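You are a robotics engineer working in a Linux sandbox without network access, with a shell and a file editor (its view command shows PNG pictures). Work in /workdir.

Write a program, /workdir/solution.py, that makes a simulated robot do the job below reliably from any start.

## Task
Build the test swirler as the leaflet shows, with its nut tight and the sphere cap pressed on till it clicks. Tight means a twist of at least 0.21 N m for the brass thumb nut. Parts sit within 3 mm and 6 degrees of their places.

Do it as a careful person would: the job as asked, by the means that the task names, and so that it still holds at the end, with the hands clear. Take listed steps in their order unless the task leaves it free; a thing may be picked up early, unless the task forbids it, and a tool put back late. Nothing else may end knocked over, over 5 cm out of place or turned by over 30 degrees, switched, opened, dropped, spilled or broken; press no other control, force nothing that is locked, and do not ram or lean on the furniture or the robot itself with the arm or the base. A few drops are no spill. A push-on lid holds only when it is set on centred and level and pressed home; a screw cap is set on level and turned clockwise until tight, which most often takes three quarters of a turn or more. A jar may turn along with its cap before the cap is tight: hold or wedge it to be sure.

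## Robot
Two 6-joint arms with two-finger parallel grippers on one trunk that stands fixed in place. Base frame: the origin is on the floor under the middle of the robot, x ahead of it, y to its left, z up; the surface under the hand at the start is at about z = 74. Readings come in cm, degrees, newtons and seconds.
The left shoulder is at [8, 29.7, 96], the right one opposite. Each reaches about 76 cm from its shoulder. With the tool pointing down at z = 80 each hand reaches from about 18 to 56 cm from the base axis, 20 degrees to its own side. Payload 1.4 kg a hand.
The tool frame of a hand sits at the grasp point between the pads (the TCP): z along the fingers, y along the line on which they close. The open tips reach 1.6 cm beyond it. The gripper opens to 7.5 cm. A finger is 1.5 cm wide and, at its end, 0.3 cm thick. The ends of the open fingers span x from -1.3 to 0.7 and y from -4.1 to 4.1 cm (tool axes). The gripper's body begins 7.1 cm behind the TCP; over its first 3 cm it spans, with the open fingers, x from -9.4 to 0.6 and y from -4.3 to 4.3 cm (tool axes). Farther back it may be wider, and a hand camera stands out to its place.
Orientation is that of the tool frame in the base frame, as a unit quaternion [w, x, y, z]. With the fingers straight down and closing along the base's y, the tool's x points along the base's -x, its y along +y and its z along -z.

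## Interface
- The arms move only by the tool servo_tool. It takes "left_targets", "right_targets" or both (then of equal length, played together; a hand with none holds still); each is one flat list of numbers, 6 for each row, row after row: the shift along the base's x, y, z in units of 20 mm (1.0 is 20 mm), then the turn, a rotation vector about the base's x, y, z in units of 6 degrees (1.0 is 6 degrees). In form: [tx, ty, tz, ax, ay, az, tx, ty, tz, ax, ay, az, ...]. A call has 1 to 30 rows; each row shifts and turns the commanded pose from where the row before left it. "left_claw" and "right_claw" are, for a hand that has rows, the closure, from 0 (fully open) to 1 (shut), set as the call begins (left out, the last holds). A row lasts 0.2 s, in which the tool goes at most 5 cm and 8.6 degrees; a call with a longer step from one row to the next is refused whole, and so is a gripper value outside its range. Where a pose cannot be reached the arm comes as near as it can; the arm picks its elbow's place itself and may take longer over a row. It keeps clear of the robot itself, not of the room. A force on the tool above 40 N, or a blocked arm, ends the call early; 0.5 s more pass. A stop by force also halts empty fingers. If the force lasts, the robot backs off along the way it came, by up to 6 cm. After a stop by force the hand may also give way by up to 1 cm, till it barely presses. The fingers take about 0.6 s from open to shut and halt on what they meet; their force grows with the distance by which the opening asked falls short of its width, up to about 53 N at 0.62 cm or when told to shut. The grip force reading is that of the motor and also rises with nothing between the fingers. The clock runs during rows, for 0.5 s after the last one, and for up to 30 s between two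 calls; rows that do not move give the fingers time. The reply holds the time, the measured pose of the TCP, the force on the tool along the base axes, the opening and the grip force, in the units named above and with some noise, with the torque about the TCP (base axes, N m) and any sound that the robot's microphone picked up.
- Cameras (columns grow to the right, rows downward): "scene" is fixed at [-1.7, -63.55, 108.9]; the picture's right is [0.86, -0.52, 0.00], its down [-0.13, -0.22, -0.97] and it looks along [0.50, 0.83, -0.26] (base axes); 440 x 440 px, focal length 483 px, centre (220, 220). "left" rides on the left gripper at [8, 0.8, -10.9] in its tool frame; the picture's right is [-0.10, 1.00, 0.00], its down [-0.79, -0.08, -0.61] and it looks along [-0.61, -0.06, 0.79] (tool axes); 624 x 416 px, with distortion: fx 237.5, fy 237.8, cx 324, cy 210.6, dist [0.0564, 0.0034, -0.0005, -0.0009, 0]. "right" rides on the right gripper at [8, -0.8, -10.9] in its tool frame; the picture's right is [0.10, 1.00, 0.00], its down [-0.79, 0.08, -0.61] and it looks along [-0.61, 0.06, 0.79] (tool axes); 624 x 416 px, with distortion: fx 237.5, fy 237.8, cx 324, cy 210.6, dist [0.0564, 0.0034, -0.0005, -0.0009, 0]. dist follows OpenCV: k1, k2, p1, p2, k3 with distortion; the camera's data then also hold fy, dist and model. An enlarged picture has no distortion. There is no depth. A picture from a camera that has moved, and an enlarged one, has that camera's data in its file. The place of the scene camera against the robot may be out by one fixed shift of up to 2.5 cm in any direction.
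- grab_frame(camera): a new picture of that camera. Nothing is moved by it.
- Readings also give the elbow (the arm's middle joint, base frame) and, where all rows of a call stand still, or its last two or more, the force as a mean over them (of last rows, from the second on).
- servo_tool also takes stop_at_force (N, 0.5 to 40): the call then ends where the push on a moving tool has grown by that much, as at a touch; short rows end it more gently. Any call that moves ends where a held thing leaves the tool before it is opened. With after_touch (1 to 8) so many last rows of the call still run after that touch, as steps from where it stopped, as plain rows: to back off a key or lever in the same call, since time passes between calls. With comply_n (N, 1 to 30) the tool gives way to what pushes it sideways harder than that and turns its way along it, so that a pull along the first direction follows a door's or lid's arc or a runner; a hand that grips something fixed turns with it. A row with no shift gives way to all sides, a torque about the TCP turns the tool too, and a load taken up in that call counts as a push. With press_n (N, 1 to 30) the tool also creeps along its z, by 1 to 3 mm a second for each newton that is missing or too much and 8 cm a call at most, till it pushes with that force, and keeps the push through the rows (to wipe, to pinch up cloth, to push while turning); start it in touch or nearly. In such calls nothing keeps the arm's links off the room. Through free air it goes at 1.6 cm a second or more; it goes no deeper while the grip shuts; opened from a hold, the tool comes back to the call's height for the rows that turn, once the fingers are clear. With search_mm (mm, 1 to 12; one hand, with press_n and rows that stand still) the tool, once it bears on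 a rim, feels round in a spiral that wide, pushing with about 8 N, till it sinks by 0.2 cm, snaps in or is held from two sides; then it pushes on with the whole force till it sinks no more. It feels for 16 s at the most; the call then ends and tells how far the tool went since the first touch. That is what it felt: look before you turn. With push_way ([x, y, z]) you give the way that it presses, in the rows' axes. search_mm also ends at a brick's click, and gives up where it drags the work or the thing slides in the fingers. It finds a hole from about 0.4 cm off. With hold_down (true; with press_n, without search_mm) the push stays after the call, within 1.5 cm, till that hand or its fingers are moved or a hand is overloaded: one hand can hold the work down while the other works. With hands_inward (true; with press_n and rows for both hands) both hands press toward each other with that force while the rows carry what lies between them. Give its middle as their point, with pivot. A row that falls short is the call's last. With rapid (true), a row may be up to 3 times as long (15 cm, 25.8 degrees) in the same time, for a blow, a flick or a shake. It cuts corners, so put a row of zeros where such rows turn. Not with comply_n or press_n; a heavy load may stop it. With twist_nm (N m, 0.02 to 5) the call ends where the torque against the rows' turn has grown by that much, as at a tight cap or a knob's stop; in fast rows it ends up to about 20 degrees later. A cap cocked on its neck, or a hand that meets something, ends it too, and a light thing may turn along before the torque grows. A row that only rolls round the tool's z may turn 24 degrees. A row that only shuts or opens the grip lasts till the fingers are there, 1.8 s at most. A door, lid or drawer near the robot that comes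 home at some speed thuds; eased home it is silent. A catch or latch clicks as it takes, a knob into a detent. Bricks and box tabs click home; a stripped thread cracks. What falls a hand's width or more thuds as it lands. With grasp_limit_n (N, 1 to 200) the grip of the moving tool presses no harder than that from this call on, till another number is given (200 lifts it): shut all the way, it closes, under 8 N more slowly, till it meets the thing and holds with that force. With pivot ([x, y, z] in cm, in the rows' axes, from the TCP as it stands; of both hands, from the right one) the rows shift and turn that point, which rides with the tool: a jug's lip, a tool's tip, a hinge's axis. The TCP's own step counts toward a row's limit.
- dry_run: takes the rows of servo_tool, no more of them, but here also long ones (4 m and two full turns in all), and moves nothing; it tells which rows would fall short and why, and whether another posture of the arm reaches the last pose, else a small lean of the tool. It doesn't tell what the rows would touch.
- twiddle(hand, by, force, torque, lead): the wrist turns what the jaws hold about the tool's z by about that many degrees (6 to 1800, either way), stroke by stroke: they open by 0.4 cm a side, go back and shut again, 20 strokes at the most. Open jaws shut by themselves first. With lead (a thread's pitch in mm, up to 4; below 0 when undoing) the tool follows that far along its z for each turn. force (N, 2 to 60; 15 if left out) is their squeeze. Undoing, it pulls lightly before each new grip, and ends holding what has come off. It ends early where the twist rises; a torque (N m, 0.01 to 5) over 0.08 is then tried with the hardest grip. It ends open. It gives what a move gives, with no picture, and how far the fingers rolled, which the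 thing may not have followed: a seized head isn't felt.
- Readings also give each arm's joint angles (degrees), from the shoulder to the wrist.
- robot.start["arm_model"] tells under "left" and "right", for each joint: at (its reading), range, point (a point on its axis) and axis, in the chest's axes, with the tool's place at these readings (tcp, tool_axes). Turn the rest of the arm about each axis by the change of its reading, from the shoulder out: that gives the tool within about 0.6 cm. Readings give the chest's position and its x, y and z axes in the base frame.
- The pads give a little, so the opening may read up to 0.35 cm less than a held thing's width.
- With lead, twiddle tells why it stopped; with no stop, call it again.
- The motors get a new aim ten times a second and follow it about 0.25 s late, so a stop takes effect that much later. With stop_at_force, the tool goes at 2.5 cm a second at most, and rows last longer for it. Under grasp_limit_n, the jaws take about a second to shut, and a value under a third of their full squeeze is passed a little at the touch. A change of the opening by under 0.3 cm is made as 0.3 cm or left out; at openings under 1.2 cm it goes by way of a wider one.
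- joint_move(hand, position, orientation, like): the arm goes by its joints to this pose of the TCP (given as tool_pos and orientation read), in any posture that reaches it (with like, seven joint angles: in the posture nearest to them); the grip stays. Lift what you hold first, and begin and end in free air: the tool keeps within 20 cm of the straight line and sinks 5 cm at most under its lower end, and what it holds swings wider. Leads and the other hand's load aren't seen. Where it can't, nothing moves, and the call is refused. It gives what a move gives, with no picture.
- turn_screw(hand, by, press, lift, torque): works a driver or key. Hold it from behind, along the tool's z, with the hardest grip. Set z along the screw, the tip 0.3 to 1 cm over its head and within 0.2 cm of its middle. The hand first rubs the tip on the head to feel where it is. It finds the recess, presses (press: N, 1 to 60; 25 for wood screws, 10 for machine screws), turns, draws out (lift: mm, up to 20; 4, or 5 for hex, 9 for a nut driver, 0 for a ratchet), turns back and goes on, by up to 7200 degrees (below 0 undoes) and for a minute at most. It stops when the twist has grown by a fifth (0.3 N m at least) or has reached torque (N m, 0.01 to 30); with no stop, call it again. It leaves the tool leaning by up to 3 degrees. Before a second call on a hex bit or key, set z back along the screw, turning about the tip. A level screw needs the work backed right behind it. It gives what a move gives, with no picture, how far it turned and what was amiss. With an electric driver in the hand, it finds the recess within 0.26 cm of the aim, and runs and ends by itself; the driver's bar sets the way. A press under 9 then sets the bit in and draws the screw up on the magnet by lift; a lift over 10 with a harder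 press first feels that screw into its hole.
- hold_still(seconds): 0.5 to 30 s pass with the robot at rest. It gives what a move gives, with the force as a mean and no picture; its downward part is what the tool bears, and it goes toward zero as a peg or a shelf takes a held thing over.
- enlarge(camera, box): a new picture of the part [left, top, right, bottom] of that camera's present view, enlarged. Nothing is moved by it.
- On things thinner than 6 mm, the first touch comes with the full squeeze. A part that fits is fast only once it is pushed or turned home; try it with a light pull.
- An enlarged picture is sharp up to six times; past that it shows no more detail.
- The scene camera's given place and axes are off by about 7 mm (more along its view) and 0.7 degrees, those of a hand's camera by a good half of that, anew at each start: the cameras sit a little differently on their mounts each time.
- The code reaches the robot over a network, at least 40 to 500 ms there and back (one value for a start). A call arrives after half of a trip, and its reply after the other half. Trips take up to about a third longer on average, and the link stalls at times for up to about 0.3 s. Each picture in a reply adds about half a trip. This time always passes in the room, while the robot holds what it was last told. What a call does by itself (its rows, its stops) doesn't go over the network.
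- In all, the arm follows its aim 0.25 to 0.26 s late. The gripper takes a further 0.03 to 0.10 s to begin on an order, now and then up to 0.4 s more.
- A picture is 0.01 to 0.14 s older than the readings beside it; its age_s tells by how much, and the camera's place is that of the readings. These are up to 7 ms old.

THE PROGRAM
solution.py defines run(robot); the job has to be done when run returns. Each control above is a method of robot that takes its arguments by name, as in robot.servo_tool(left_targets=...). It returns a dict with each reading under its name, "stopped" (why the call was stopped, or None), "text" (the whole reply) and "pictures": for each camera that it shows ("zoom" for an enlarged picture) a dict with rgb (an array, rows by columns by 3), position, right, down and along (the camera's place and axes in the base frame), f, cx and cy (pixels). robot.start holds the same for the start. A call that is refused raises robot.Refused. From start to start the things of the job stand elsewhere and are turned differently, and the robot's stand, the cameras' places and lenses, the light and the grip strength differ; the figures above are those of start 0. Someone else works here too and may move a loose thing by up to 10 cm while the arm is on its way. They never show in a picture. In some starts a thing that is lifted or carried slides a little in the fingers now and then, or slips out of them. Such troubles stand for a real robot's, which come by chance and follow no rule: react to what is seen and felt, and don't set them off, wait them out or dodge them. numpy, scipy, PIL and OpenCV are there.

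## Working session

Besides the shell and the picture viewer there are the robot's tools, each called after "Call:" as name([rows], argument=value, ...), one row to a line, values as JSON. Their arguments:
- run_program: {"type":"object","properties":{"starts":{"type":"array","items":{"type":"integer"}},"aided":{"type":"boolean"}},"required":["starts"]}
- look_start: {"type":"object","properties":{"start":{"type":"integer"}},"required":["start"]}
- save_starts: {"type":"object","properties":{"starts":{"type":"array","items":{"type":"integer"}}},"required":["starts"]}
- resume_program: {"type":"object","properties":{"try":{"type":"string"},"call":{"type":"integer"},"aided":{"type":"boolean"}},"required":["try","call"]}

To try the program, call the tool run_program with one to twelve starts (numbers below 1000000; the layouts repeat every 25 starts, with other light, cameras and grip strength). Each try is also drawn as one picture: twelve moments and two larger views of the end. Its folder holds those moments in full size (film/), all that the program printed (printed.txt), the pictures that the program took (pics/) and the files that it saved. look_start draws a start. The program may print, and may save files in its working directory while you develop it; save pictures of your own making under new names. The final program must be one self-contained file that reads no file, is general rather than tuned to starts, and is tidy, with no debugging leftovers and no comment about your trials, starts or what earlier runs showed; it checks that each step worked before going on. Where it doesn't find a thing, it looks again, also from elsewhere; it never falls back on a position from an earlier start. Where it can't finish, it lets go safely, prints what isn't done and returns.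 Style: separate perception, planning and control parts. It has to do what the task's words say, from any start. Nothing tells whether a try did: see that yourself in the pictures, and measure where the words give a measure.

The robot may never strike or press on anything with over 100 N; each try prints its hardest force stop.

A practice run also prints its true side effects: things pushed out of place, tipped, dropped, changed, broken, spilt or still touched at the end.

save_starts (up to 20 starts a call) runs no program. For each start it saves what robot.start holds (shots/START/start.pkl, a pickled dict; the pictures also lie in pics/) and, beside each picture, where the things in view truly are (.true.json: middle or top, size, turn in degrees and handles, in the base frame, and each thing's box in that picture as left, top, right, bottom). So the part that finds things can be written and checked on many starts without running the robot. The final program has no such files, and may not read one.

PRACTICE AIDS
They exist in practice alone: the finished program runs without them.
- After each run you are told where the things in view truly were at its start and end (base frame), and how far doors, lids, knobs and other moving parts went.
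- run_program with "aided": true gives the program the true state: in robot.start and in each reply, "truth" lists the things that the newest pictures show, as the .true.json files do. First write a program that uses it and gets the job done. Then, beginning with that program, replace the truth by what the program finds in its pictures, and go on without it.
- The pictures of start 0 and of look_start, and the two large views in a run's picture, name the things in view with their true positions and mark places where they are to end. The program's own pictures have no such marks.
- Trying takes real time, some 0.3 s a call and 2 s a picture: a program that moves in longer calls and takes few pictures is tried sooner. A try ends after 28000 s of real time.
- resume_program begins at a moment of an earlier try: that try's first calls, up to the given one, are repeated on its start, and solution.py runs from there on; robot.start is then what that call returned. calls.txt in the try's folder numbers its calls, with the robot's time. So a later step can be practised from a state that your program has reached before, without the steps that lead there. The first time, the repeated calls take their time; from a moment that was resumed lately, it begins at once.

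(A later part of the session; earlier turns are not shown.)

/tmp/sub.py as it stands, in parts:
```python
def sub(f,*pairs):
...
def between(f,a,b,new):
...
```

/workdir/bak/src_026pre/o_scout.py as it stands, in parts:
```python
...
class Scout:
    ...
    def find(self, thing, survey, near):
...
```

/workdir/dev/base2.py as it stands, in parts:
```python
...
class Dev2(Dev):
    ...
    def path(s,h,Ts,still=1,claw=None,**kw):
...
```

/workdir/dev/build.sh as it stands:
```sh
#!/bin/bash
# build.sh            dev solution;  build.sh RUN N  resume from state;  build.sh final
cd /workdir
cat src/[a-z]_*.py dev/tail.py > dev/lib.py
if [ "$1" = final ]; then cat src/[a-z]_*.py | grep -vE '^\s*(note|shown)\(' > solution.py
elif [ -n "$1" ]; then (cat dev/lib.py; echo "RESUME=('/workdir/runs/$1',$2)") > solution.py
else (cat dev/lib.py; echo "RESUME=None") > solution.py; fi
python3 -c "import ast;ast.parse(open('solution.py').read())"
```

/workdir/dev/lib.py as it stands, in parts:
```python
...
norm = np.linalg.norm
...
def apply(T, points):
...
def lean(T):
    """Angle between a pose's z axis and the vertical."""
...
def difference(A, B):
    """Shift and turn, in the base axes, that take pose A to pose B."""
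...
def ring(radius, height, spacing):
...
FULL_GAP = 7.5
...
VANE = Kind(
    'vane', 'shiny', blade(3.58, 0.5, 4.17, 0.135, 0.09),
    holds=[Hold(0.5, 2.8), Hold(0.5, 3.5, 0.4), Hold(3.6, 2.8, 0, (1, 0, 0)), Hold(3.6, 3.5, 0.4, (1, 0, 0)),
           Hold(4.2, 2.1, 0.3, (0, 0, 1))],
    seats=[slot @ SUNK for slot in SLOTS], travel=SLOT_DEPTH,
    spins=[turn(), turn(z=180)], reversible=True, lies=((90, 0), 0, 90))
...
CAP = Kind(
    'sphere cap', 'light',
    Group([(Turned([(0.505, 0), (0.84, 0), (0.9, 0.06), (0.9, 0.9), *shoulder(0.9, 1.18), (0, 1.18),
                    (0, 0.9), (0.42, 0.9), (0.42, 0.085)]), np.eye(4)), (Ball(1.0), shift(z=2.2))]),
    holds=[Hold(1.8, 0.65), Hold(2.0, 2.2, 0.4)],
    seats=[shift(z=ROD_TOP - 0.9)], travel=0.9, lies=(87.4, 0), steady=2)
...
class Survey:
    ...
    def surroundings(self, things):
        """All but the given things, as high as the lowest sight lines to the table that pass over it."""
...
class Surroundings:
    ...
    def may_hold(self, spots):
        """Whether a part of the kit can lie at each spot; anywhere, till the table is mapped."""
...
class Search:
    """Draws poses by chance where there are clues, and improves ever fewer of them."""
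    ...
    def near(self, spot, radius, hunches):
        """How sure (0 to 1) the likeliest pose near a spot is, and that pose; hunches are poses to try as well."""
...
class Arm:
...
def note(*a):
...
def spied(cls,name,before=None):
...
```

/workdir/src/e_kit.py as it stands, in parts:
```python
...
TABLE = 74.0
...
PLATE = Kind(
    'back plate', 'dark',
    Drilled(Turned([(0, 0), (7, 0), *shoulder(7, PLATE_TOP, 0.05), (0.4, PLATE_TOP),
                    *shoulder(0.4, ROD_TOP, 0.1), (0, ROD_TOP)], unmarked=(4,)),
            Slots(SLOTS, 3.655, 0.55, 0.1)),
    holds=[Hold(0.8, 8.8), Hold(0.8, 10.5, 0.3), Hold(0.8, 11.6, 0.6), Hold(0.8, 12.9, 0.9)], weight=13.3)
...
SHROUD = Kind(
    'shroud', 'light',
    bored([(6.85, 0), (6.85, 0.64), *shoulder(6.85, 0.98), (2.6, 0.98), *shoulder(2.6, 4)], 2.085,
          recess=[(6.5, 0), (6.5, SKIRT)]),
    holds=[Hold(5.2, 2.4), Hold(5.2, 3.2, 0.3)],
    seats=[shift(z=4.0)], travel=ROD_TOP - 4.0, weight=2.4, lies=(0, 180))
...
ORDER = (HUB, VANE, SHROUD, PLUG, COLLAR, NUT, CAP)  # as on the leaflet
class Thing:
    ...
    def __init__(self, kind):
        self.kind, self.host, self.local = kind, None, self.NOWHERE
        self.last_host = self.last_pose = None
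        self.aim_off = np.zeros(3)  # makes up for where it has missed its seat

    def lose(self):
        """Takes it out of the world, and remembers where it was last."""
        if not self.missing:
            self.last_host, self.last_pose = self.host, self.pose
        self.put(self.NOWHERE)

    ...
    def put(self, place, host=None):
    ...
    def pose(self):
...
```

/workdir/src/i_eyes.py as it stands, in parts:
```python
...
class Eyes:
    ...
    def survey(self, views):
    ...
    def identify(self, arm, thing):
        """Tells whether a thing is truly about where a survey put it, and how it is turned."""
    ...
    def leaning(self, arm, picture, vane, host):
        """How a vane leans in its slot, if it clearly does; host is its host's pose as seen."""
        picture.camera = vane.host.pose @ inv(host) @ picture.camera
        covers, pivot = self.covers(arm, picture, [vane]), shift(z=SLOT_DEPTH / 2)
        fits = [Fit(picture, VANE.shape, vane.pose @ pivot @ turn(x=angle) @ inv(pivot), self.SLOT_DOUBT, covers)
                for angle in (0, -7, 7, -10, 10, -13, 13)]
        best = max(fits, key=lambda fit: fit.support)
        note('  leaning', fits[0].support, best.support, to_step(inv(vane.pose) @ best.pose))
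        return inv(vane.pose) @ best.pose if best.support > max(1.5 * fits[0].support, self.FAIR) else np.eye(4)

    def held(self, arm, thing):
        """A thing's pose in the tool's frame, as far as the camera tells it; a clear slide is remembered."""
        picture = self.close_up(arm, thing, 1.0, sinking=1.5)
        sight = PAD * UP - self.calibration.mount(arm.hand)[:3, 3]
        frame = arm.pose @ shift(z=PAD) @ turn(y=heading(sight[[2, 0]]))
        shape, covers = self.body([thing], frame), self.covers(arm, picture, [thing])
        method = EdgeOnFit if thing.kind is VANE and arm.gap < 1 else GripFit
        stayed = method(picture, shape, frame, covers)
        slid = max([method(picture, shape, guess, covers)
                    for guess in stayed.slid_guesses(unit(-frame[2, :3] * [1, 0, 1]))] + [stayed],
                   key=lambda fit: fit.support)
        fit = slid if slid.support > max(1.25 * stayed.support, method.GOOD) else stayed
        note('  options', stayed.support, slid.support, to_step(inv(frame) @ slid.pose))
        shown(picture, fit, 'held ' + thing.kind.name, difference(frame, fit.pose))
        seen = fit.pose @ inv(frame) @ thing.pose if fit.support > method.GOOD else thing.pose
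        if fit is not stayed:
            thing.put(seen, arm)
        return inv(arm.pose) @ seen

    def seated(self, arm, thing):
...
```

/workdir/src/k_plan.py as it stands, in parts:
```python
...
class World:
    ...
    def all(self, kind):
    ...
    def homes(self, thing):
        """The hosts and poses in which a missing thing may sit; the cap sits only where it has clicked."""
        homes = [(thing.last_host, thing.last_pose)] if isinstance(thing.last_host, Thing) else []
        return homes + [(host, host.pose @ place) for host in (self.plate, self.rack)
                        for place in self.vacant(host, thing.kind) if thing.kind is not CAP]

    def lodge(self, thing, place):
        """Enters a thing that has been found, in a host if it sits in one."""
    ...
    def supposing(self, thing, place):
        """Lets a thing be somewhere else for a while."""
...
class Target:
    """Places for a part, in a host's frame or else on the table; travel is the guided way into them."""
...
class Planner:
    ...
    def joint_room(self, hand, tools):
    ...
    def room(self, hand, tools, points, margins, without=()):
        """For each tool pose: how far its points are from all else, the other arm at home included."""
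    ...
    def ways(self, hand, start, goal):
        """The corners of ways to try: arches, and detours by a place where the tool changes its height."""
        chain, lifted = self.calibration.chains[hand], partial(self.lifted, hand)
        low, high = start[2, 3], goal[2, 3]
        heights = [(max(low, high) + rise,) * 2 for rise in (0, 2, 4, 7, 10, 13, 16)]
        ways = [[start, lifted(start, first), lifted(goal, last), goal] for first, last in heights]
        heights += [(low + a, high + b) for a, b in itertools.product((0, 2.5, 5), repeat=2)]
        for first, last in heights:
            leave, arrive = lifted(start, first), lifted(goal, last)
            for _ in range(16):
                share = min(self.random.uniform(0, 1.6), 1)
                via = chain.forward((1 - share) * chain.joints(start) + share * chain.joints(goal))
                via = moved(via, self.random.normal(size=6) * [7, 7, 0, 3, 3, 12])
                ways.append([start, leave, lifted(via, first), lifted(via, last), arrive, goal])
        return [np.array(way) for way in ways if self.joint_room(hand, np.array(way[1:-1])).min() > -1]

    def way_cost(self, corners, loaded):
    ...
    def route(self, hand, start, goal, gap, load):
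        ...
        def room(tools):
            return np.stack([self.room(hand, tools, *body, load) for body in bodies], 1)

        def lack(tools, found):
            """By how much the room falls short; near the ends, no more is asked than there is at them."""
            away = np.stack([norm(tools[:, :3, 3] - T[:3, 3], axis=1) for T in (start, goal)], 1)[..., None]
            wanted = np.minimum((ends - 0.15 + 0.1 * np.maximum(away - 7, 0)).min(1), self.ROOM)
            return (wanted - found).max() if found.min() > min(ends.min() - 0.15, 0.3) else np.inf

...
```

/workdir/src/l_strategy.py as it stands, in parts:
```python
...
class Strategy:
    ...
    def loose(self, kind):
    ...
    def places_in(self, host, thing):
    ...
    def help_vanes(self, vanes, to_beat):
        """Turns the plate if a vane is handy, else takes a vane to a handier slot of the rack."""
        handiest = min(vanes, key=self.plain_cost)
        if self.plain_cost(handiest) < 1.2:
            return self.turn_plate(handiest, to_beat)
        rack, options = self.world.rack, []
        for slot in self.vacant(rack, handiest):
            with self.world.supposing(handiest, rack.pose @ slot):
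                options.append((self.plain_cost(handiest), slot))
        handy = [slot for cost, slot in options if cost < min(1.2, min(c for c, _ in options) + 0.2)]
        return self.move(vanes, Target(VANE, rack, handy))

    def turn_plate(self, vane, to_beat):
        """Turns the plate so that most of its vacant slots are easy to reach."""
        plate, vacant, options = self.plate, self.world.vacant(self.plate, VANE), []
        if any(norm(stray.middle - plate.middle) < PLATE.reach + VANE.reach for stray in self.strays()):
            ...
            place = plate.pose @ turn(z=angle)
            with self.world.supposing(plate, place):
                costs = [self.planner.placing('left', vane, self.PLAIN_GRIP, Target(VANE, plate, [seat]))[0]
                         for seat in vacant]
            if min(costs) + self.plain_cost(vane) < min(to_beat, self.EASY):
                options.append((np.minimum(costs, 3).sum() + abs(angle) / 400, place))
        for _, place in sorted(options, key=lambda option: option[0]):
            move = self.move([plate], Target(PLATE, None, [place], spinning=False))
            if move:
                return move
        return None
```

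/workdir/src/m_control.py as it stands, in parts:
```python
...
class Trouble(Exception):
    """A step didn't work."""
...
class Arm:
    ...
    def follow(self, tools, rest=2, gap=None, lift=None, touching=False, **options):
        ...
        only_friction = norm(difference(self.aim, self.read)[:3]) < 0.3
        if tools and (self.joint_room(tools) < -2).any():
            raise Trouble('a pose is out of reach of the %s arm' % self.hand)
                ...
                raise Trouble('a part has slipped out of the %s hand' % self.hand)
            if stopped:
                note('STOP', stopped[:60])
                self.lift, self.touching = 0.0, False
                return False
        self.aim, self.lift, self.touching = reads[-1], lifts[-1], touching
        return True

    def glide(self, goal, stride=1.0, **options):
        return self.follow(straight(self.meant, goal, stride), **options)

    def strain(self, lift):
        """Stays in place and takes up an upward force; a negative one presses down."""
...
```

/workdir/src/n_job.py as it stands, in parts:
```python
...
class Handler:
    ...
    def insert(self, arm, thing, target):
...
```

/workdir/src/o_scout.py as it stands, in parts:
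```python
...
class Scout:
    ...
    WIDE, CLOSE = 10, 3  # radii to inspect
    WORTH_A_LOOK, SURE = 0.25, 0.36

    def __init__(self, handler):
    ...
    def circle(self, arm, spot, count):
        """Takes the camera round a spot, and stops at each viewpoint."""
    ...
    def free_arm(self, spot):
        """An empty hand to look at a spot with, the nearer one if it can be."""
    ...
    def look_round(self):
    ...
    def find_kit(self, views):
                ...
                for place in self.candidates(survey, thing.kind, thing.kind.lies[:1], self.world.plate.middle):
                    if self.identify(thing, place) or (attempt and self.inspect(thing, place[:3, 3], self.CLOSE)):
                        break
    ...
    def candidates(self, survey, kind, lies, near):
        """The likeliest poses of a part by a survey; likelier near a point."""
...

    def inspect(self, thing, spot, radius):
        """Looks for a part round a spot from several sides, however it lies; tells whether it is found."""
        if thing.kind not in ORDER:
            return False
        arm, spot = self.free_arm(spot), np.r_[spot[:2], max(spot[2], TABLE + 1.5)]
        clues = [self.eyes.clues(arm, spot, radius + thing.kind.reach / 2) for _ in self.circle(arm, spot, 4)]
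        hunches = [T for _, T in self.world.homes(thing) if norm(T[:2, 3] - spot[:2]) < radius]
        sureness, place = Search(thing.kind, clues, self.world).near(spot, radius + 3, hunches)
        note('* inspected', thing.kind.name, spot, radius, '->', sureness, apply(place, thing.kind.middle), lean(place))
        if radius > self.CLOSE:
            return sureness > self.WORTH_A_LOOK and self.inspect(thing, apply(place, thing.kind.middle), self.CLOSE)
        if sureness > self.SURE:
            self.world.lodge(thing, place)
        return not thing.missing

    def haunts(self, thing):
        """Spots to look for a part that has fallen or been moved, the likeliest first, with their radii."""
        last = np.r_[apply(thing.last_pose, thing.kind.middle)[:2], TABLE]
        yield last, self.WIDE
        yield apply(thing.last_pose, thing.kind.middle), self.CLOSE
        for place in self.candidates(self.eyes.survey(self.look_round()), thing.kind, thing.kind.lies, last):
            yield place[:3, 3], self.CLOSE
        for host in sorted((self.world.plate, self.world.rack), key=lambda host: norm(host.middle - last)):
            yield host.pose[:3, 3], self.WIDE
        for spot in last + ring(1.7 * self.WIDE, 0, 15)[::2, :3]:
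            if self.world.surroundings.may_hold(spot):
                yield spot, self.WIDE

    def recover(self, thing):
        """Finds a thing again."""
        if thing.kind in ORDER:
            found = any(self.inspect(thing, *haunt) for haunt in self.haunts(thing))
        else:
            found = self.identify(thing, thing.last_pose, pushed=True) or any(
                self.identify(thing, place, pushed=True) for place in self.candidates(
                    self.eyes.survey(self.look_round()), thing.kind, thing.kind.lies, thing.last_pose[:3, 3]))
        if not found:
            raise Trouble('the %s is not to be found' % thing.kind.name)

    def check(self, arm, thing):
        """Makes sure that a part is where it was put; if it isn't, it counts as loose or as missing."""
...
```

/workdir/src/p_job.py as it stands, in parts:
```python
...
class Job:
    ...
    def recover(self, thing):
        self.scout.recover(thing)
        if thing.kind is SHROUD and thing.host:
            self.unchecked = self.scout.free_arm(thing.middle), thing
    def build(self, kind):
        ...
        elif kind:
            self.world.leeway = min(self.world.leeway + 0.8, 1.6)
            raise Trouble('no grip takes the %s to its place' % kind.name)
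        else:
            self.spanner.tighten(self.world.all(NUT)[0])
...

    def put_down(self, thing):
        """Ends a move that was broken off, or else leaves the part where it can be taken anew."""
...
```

```bash
cd /workdir; python3 - <<'E'
import sys; sys.path.insert(0,'/tmp')
from sub import *
sub('i_eyes.py','max(1.5 * fits[0].support','max(1.3 * fits[0].support')
sub('e_kit.py','''        self.last_host = self.last_pose = None
''','''        self.last_host = None
        self.trail = []  # the poses from which it has gone missing since it was last taken; the latest first
''','''            self.last_host, self.last_pose = self.host, self.pose
''','''            self.last_host = self.host
            self.trail.insert(0, self.pose)
''')
sub('k_plan.py','thing.last_pose)]','thing.trail[0])]',
'''        return [np.array(way) for way in ways if self.joint_room(hand, np.array(way[1:-1])).min() > -1]
''','''        return [np.array(way) for way in ways if self.joint_room(hand, np.array(way[1:-1])).min() > -15]
''','''            return np.stack([self.room(hand, tools, *body, load) for body in bodies], 1)
''','''            return np.stack([self.room(hand, tools, *body, load) for body in bodies]
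                            + [self.joint_room(hand, np.array(tools)) + 0.5], 1)
''','''if found.min() > min(ends.min() - 0.15, 0.3) else np.inf''','''if (found > np.minimum(ends.min(0) - 0.15, 0.3)).all() else np.inf''')
sub('m_control.py','''(self.joint_room(tools) < -2).any():''','''(self.joint_room(tools) < -15).any():''',
'''            if stopped:
                note('STOP', stopped[:60])
                self.lift, self.touching = 0.0, False
                return False
''','''            if stopped:
                note('STOP', stopped[:60])
                self.lift, self.touching = 0.0, False
                return False
            if 'out of reach' in self.reply['text']:
                note('STOP short', difference(self.read, commands[-1]))
                self.lift, self.touching = 0.0, False
                if norm(difference(self.read, commands[-1]) / [1, 1, 1, 3, 3, 3]) > 1.5:
                    raise Trouble('the %s arm has fallen short' % self.hand)
                return True
''')
sub('n_job.py','''        thing.put(seen, arm)
        thing.local =''','''        thing.put(seen, arm)
        thing.trail.clear()
        thing.local =''')
sub('l_strategy.py','''            return self.turn_plate(handiest, to_beat)''','''            return self.turn_plate(vanes, handiest, to_beat)''',
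'''    def turn_plate(self, vane, to_beat):''','''    def turn_plate(self, vanes, vane, to_beat):''',
'''            move = self.move([plate], Target(PLATE, None, [place], spinning=False))
            if move:''','''            with self.world.supposing(plate, place):
                helps = self.move(vanes, self.places_in(plate, vane), below=to_beat)
            move = helps and self.move([plate], Target(PLATE, None, [place], spinning=False))
            if move:''')
sub('o_scout.py','''    WORTH_A_LOOK, SURE = 0.25, 0.36
''','''    WORTH_A_LOOK, LIKELY, SURE = 0.25, 0.33, 0.46
''','''self.inspect(thing, place[:3, 3], self.CLOSE)):''','''self.seek(thing, [(place[:3, 3], self.CLOSE)])):''')
between('o_scout.py','    def inspect','    def check','''    def inspect(self, thing, spot, radius):
        """Looks for a part round a spot from several sides, however it lies; gives how sure a pose is, and that."""
        arm, spot = self.free_arm(spot), np.r_[spot[:2], max(spot[2], TABLE + 1.5)]
        clues = [self.eyes.clues(arm, spot, radius + thing.kind.reach / 2) for _ in self.circle(arm, spot, 4)]
        hunches = [T for _, T in self.world.homes(thing) if norm(T[:2, 3] - spot[:2]) < radius]
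        sureness, place = Search(thing.kind, clues, self.world).near(spot, radius + 3, hunches)
        note('* inspected', thing.kind.name, spot, radius, '->', sureness, apply(place, thing.kind.middle), lean(place))
        if radius > self.CLOSE and sureness > self.WORTH_A_LOOK:
            return self.inspect(thing, apply(place, thing.kind.middle), self.CLOSE)
        return sureness, place

    def seek(self, thing, haunts):
        """Inspects spots till a part is found; the oftener it has eluded the hand, the surer the find has to be."""
        finds, enough = [], self.SURE + 0.08 * len(thing.trail[1:])
        for haunt in haunts if thing.kind in ORDER else ():
            with suppress(Trouble):
                finds.append(self.inspect(thing, *haunt))
                if finds[-1][0] > enough:
                    break
        sureness, place = max(finds, key=lambda find: find[0], default=(0, None))
        if sureness > self.LIKELY:
            self.world.lodge(thing, place)
        return not thing.missing

    def haunts(self, thing):
        """Spots to look for a part that has fallen or been moved, the likeliest first, with their radii."""
        last, first = (apply(T, thing.kind.middle) for T in (thing.trail[0], thing.trail[-1]))
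        below = np.r_[last[:2], TABLE]
        yield below, self.WIDE
        yield last, self.CLOSE
        if norm((last - first)[:2]) > self.WIDE / 2:
            yield np.r_[first[:2], TABLE], self.WIDE
        for place in self.candidates(self.eyes.survey(self.look_round()), thing.kind, thing.kind.lies, last):
            yield place[:3, 3], self.CLOSE
        for host in sorted((self.world.plate, self.world.rack), key=lambda host: norm(host.middle - last)):
            yield host.pose[:3, 3], self.WIDE
        for spot in below + ring(1.7 * self.WIDE, 0, 15)[::2, :3]:
            if self.world.surroundings.may_hold(spot):
                yield spot, self.WIDE

    def recover(self, thing):
        """Finds a thing again."""
        if thing.kind in ORDER:
            found = self.seek(thing, self.haunts(thing))
        else:
            found = self.identify(thing, thing.trail[0], pushed=True) or any(
                self.identify(thing, place, pushed=True) for place in self.candidates(
                    self.eyes.survey(self.look_round()), thing.kind, thing.kind.lies, thing.trail[0][:3, 3]))
        if not found:
            raise Trouble('the %s is not to be found' % thing.kind.name)

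''')
sub('p_job.py','''        if thing.kind is SHROUD and thing.host:''','''        if thing.host is self.world.plate:''',
'''            self.world.leeway = min(self.world.leeway + 0.8, 1.6)
            raise Trouble('no grip takes the %s to its place' % kind.name)
''','''            self.loosen(kind)
            raise Trouble('no grip takes the %s to its place' % kind.name)
''','''    def put_down(self, thing):''','''    def loosen(self, kind):
        """With no move left: asks for less room, and then looks at the loose parts anew."""
        if self.world.leeway < 1.5:
            self.world.leeway += 0.8
        else:
            for thing in self.strategy.loose(kind):
                if thing.host is None:
                    thing.lose()

    def put_down(self, thing):''')
E
grep -n "last_pose" src/* dev/*.py; cat dev/plan.py; cat dev/stray.py
```

```text
dev/lib.py:658:        self.last_host = self.last_pose = None
dev/lib.py:664:            self.last_host, self.last_pose = self.host, self.pose
dev/lib.py:1563:        homes = [(thing.last_host, thing.last_pose)] if isinstance(thing.last_host, Thing) else []
dev/lib.py:2662:        last = np.r_[apply(thing.last_pose, thing.kind.middle)[:2], TABLE]
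dev/lib.py:2664:        yield apply(thing.last_pose, thing.kind.middle), self.CLOSE
dev/lib.py:2678:            found = self.identify(thing, thing.last_pose, pushed=True) or any(
dev/lib.py:2680:                    self.eyes.survey(self.look_round()), thing.kind, thing.kind.lies, thing.last_pose[:3, 3]))
dev/plan.py:9:    for t in j.world.things: t.__dict__.setdefault('aim_off',np.zeros(3)); t.last_host=t.last_pose=None
"""dry planning on the explored worlds of earlier runs"""
import sys,glob,re; sys.path.insert(0,'/workdir/dev')
from lib import *
def explored(folder):
    ns=sorted(int(re.findall(r's(\d+)\.pkl',f)[0]) for f in glob.glob(folder+'/s[0-9]*.pkl'))
    for n in ns:
        j=revive(folder,n)
        if j.explored: break
    for t in j.world.things: t.__dict__.setdefault('aim_off',np.zeros(3)); t.last_host=t.last_pose=None
    j.handler.planner.setbacks=Counter(); j.world.leeway=0; return j
def step(j,kind,routes=True):
    P,W=j.handler.planner,j.world; t0=time.time(); m=j.strategy.next_move(kind); dt=time.time()-t0
    if not m and W.leeway<1.5: W.leeway+=.8; return step(j,kind,routes)
    if not m: return None,'NO MOVE %s'%kind.name
    t=m.transfer; th=t.thing; tool=th.pose@t.grip.pose; frm=th.middle
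    place=(m.target.host.pose if m.target.host else np.eye(4))@P.placing(t.hand,th,t.grip,m.target)[1]; end=place@t.grip.pose; bad=''
    if routes:
        if P.route(t.hand,P.home(t.hand),raised(tool,3.5),t.grip.width+t.opening,[]) is None: bad+=' NOROUTE1'
        up=P.way_out(th) if th is not W.plate else 2.5
        th.put(raised(th.pose,up))
        if P.route(t.hand,raised(tool,up),raised(end,m.target.travel+(1.5 if m.target.host else 2.5)),t.grip.width,[th]+W.carried_by(th)) is None: bad+=' NOROUTE2'
    if th.kind.off_balance(place)>1:
        i,T=th.kind.nearest_lie(place); place=shift(*apply(place,th.kind.middle)[:2],TABLE)@turn(z=heading((T@inv(th.kind.lies[i]))[:3,0]))@th.kind.lies[i]; bad+=' tip'
    th.put(place,m.target.host)
    to=m.target.host.kind.name[-5:] if m.target.host else '(%.0f,%.0f L%.0f)'%(*th.middle[:2],lean(th.pose))
    return m,'%s%s%.1f w%.1f%s %.0f/%.0f>%s%s%s'%(th.kind.name.split()[-1][:3],t.hand[0].upper(),t.cost,t.grip.width,'t'*(t.opening<1),lean(tool@POINTING_DOWN),lean(end@POINTING_DOWN),to.replace('plate','P').replace('rack','R'),bad,' %.0fs'%dt*(dt>8)+' lee%.1f'%W.leeway*(W.leeway>0))
def build(j,until=None):
    out=[]
    for kind in ORDER:
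        if kind is until: break
        while j.strategy.loose(kind) and len(out)<45:
            m,s=step(j,kind,until is None); out.append(s)
            if not m: return out
    return out
if __name__=='__main__':
    for f in sys.argv[1:]:
        out=build(explored(f)); print(f,len(out),' | '.join(s for s in out if not re.match(r'vanL(0\.|1\.[0-4]).*>P$',s)),flush=True)
import sys; sys.path.insert(0,'/workdir/dev')
from plan import *
rng=np.random.default_rng(int(sys.argv[1])); kinds=[k for k in ORDER if k.name.split()[-1] in sys.argv[3].split(',')]
for trial in range(int(sys.argv[2])):
    s=rng.choice([0,2,3,4,5,6,7,33,9,10,11]); kind=kinds[trial%len(kinds)]; fn='/tmp/pre_%d_%s.pkl'%(s,kind.name[-3:])
    if not os.path.exists(fn):
        j=explored('runs/024_start%d'%s); build(j,kind); keep(j,fn)
    j=fetch(fn,Spy(type('R',(),dict(start={},Refused=KeyError))())); W=j.world
    if kind is VANE:
        for _ in range(rng.integers(0,8)): step(j,VANE,False)
    th=j.strategy.loose(kind)[0]; origin=th.middle; th.lose()
    for _ in range(999):
        i=rng.integers(len(kind.lies)) if kind is not VANE and kind is not CAP else 0
        f=rng.uniform(); xy=(origin*f+W.plate.middle*(1-f))[:2]+rng.normal(size=2)*4
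        z=TABLE+PLATE_TOP*(norm(xy-W.plate.middle[:2])<6.5 or RACK.shape.distance(apply(inv(W.rack.pose),[*xy,TABLE+.7]))<-.5)
        T=shift(*xy,z)@turn(z=rng.uniform(0,360))@kind.lies[i]
        if W.distance(apply(T,kind.points)+.03*UP).min()>0: break
    th.put(T); out=[]; t0=time.time()
    while th.host is None and len(out)<9:
        m,t=step(j,kind); out.append(t)
        if not m: break
    print('OK ' if th.host else 'BAD',s,'L%.0f'%lean(T),T[:3,3].round(0),'d%.0f'%norm(xy-W.plate.middle[:2]),' | '.join(out),flush=True)
```

```bash
cd /workdir; sed -i 's/t.last_host=t.last_pose=None/t.last_host=None; t.trail=[]/' dev/plan.py; rm -f /tmp/pre_*; dev/build.sh; cat > dev/drops.py <<'E'

START=int(os.getcwd().split('start')[-1]); RNG=np.random.default_rng(START); ARMED=[0,0]
ODDS=globals().get('ODDS') or {VANE:.15,SHROUD:.12,CAP:.15}
def _put(h,arm,thing,target):
    ARMED[0]=thing.kind is not PLATE and ARMED[1]<2 and RNG.uniform()<ODDS.get(thing.kind,.2)
spied(Handler,'put',_put)
_follow=Arm.follow
def follow(arm,tools,*a,**k):
    if ARMED[0] and arm.grasp and len(tools)>3:
        ARMED[0]=0; ARMED[1]+=1; n=RNG.integers(1,len(tools)); _follow(arm,tools[:n],rest=0)
        note('* DROP at',arm.pose[:3,3])
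        for claw in (max(1-(arm.gap+.8)/FULL_GAP,0),1): arm.robot.servo_tool(**{arm.hand+'_targets':[0]*24,arm.hand+'_claw':claw})
        _follow(arm,[],rest=2); tools=tools[n:]
    return _follow(arm,tools,*a,**k)
Arm.follow=follow
E
(python3 dev/plan.py runs/024_start{0,2,3,4,5,6} > /tmp/p1.txt 2>&1 & python3 dev/plan.py runs/024_start{7,33,9,10,11} runs/031_start76 > /tmp/p2.txt 2>&1; wait); cat /tmp/p1.txt /tmp/p2.txt
```

```text
runs/024_start0 19 hubL1.9 w2.0 35/35>P | vanL1.9 w3.6 0/0>P | vanL0.8 w3.6 15/15>R | vanL1.9 w3.6 0/0>P | vanL1.5 w3.6 15/15>R | vanL2.1 w0.5 25/25>P | shrL1.5 w5.2 25/25>P | pluL1.0 w2.2 15/15>P | colR0.8 w2.2 0/0>(28,-8 L0) | colL0.6 w2.2 0/0>P | nutL0.3 w3.0 0/0>P | capL2.5 w2.0 35/52>(36,-3 L0) | capL0.8 w2.0 0/0>P
runs/024_start2 18 hubL1.9 w2.0 35/35>P | vanL1.8 w3.6 0/0>P | plaL1.0 w0.8 0/0>(45,13 L0) | shrL1.7 w5.2 42/42>P | pluL0.4 w2.2 0/0>P | colL0.6 w2.2 0/0>P | nutL0.2 w3.0 0/0>P | capR0.6 w1.8 0/0>(28,9 L87) 12s | capL2.5 w2.0 35/52>(36,0 L0) | capL0.7 w2.0 0/0>P
runs/024_start3 21 plaL1.5 w0.8 25/25>(45,17 L0) | hubL1.3 w2.0 25/25>P | vanL1.8 w3.6 0/0>P | vanL0.8 w3.6 15/15>R | vanL0.8 w3.6 15/15>R | plaL1.0 w0.8 0/0>(45,17 L0) | shrL1.3 w5.2 25/25>P | pluL0.3 w2.2 0/0>P | colL2.0 w2.2 42/42>(42,4 L0) | colL0.4 w2.2 0/0>P | nutL1.5 w3.0 35/35>P | capL2.6 w2.0 48/39>(29,16 L0) | capL0.6 w2.0 0/0>P
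runs/024_start4 22 plaL0.9 w0.8 15/15>(44,13 L0) | hubL1.4 w2.0 25/25>P | vanL1.8 w3.6 0/0>P | vanL0.8 w3.6 15/15>R | vanL1.2 w3.6 25/25>R | plaL1.0 w0.8 0/0>(44,13 L0) | vanL1.9 w3.6 42/42>R | shrL1.7 w5.2 42/42>P | pluL0.4 w2.2 0/0>P | colL0.5 w2.2 0/0>P | nutL0.5 w3.0 0/0>P | capR1.3 w1.8 15/15>(37,-8 L87) 17s | capL2.5 w2.0 35/52>(35,-3 L0) | capL0.7 w2.0 0/0>P
runs/024_start5 20 hubL0.0 w2.0 0/0>(34,0 L0) | plaL1.7 w0.8 35/35>(44,13 L0) | hubL1.5 w2.0 25/25>P | vanL1.7 w0.5 25/25>P | vanL1.9 w3.6 0/0>P | vanL1.0 w3.6 25/25>R | shrL2.0 w5.2 48/48>P | pluL0.6 w2.2 0/0>P | colL0.7 w2.2 0/0>P | nutL1.5 w3.0 35/35>P | capL0.9 w1.8 15/15>(34,4 L87) 20s | capL2.4 w2.0 48/39>(33,8 L0) | capL0.7 w2.0 0/0>P
runs/024_start6 20 plaL1.4 w0.8 15/15>(35,3 L0) | hubL1.4 w2.0 25/25>P | plaL1.1 w0.8 0/0>(35,3 L0) | vanL1.0 w3.6 25/25>R | shrL1.4 w5.2 25/25>P | pluR1.0 w2.2 0/0>P | colL0.5 w2.2 0/0>P | nutR0.8 w3.0 0/0>P | capR1.4 w1.8 15/15>(53,-8 L87) 13s | capL2.4 w2.0 48/39>(30,28 L0) | capL0.6 w2.0 0/0>P
runs/024_start7 19 plaL0.9 w0.8 15/15>(41,7 L0) | hubL1.9 w2.0 35/35>P | vanL1.8 w3.6 0/0>P | plaL1.0 w0.8 0/0>(41,7 L0) | shrL1.5 w5.2 35/35>P | pluL2.0 w2.2 42/42>P | colL0.6 w2.2 0/0>P | nutR1.6 w3.0 25/25>P | capR0.8 w1.8 0/0>(32,-8 L87) 11s | capL2.5 w2.0 48/39>(33,-1 L0) | capL0.7 w2.0 0/0>P
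runs/024_start33 20 plaL0.9 w0.8 15/15>(43,10 L0) | hubL1.4 w2.0 25/25>P | plaL1.2 w0.8 0/0>(43,10 L0) | vanL1.0 w3.6 25/25>R | shrL1.5 w5.2 25/25>P | pluL0.6 w2.2 0/0>P | colR0.8 w2.2 0/0>(30,-8 L0) | colL0.6 w2.2 0/0>P | nutL0.3 w3.0 0/0>P | capR2.9 w2.0 48/39>(27,-11 L0) | capL0.7 w2.0 0/0>P
runs/024_start9 22 plaL2.0 w0.8 48/48>(38,28 L0) | hubL1.5 w2.0 25/25>P | vanL1.5 w0.5 15/15>P | vanL1.1 w3.6 25/25>R | plaL1.0 w0.8 0/0>(38,28 L0) | vanL1.1 w3.6 25/25>R | vanL2.4 w3.6 35/35>R | shrR1.0 w5.2 0/0>(47,0 L0) | shrL1.2 w5.2 0/0>P | pluL0.1 w2.2 0/0>P | colL0.7 w2.2 0/0>P | nutL1.5 w3.0 35/35>P | capL2.3 w2.0 48/39>(35,16 L0) | capL0.4 w2.0 0/0>P
runs/024_start10 21 capL1.1 w1.8 0/0>(35,4 L87) | plaL1.2 w0.8 15/15>(46,16 L0) | hubL1.4 w2.0 25/25>P | vanL0.7 w3.6 15/15>R | vanL0.7 w3.6 15/15>R | vanL1.6 w0.5 15/15>P | vanL1.0 w3.6 25/25>R | vanL2.0 w3.6 0/0>P | shrL1.6 w5.2 35/35>P | pluL0.5 w2.2 0/0>P | colL0.5 w2.2 0/0>P | nutL0.3 w3.0 0/0>P | capR3.1 w2.0 35/52>(40,1 L0) | capL0.7 w2.0 0/0>P
runs/024_start11 18 capL0.1 w1.8 0/0>(30,-10 L87) | plaL0.9 w0.8 15/15>(44,14 L0) | hubL1.3 w2.0 25/25>P | vanL1.7 w0.5 15/15>P | vanL1.8 w3.6 0/0>P | shrL1.3 w5.2 25/25>P | pluL0.3 w2.2 0/0>P | colL0.4 w2.2 0/0>P | nutL0.2 w3.0 0/0>P | capR3.0 w2.0 35/52>(35,0 L0) | capL0.6 w2.0 0/0>P
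runs/031_start76 22 hubL1.4 w2.0 25/25>P | vanL1.6 w3.6 0/0>P | vanL2.0 w3.6 0/0>P | vanL0.7 w3.6 15/15>R | vanL1.9 w0.5 35/35>R | vanL1.5 w0.5 0/0>P | vanL2.9 w3.6 42/42>R | plaL1.2 w0.8 0/0>(50,23 L0) | vanL1.9 w3.6 42/42>R lee1.6 | vanL1.3 w0.5 15/15>P lee1.6 | shrL1.3 w5.2 25/25>P lee1.6 | pluL0.5 w2.2 0/0>P lee1.6 | colL0.6 w2.2 0/0>P lee1.6 | nutL2.8 w3.0 35/35>(44,9 L0) 15s lee1.6 | nutL0.3 w3.0 0/0>P lee1.6 | capL2.5 w2.0 35/52>(39,12 L0) lee1.6 | capL0.8 w2.0 0/0>P lee1.6
```

```bash
cd /workdir; ls; ls runs | tail -20; wc -l src/*; cp -r src bak/src_033; cat dev/build.sh; cat dev/drops.py
```

```text
bak
dev
pics
runs
shots
solution.py
src
start0
027_start56
027_start57
027_start58
027_start59
027_start60
027_start61
028_start54
029_start54
030_start54
031_start75
031_start76
031_start77
031_start78
031_start79
031_start80
031_start82
031_start83
031_start84
031_start86
032_start0
    92 src/a_geom.py
   132 src/b_kin.py
   215 src/c_shapes.py
    54 src/d_hand.py
   196 src/e_kit.py
   228 src/f_fit.py
    94 src/g_calib.py
   184 src/h_survey.py
   168 src/i_eyes.py
   151 src/i_search.py
   391 src/k_plan.py
   211 src/l_strategy.py
   138 src/m_control.py
   279 src/n_job.py
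   197 src/o_scout.py
   127 src/p_job.py
  2857 total
#!/bin/bash
# build.sh            dev solution;  build.sh RUN N  resume from state;  build.sh final
cd /workdir
cat src/[a-z]_*.py dev/tail.py > dev/lib.py
if [ "$1" = final ]; then cat src/[a-z]_*.py | grep -vE '^\s*(note|shown)\(' > solution.py
elif [ -n "$1" ]; then (cat dev/lib.py; echo "RESUME=('/workdir/runs/$1',$2)") > solution.py
else (cat dev/lib.py; echo "RESUME=None") > solution.py; fi
python3 -c "import ast;ast.parse(open('solution.py').read())"

START=int(os.getcwd().split('start')[-1]); RNG=np.random.default_rng(START); ARMED=[0,0]
ODDS=globals().get('ODDS') or {VANE:.15,SHROUD:.12,CAP:.15}
def _put(h,arm,thing,target):
    ARMED[0]=thing.kind is not PLATE and ARMED[1]<2 and RNG.uniform()<ODDS.get(thing.kind,.2)
spied(Handler,'put',_put)
_follow=Arm.follow
def follow(arm,tools,*a,**k):
    if ARMED[0] and arm.grasp and len(tools)>3:
        ARMED[0]=0; ARMED[1]+=1; n=RNG.integers(1,len(tools)); _follow(arm,tools[:n],rest=0)
        note('* DROP at',arm.pose[:3,3])
        for claw in (max(1-(arm.gap+.8)/FULL_GAP,0),1): arm.robot.servo_tool(**{arm.hand+'_targets':[0]*24,arm.hand+'_claw':claw})
        _follow(arm,[],rest=2); tools=tools[n:]
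    return _follow(arm,tools,*a,**k)
Arm.follow=follow
```

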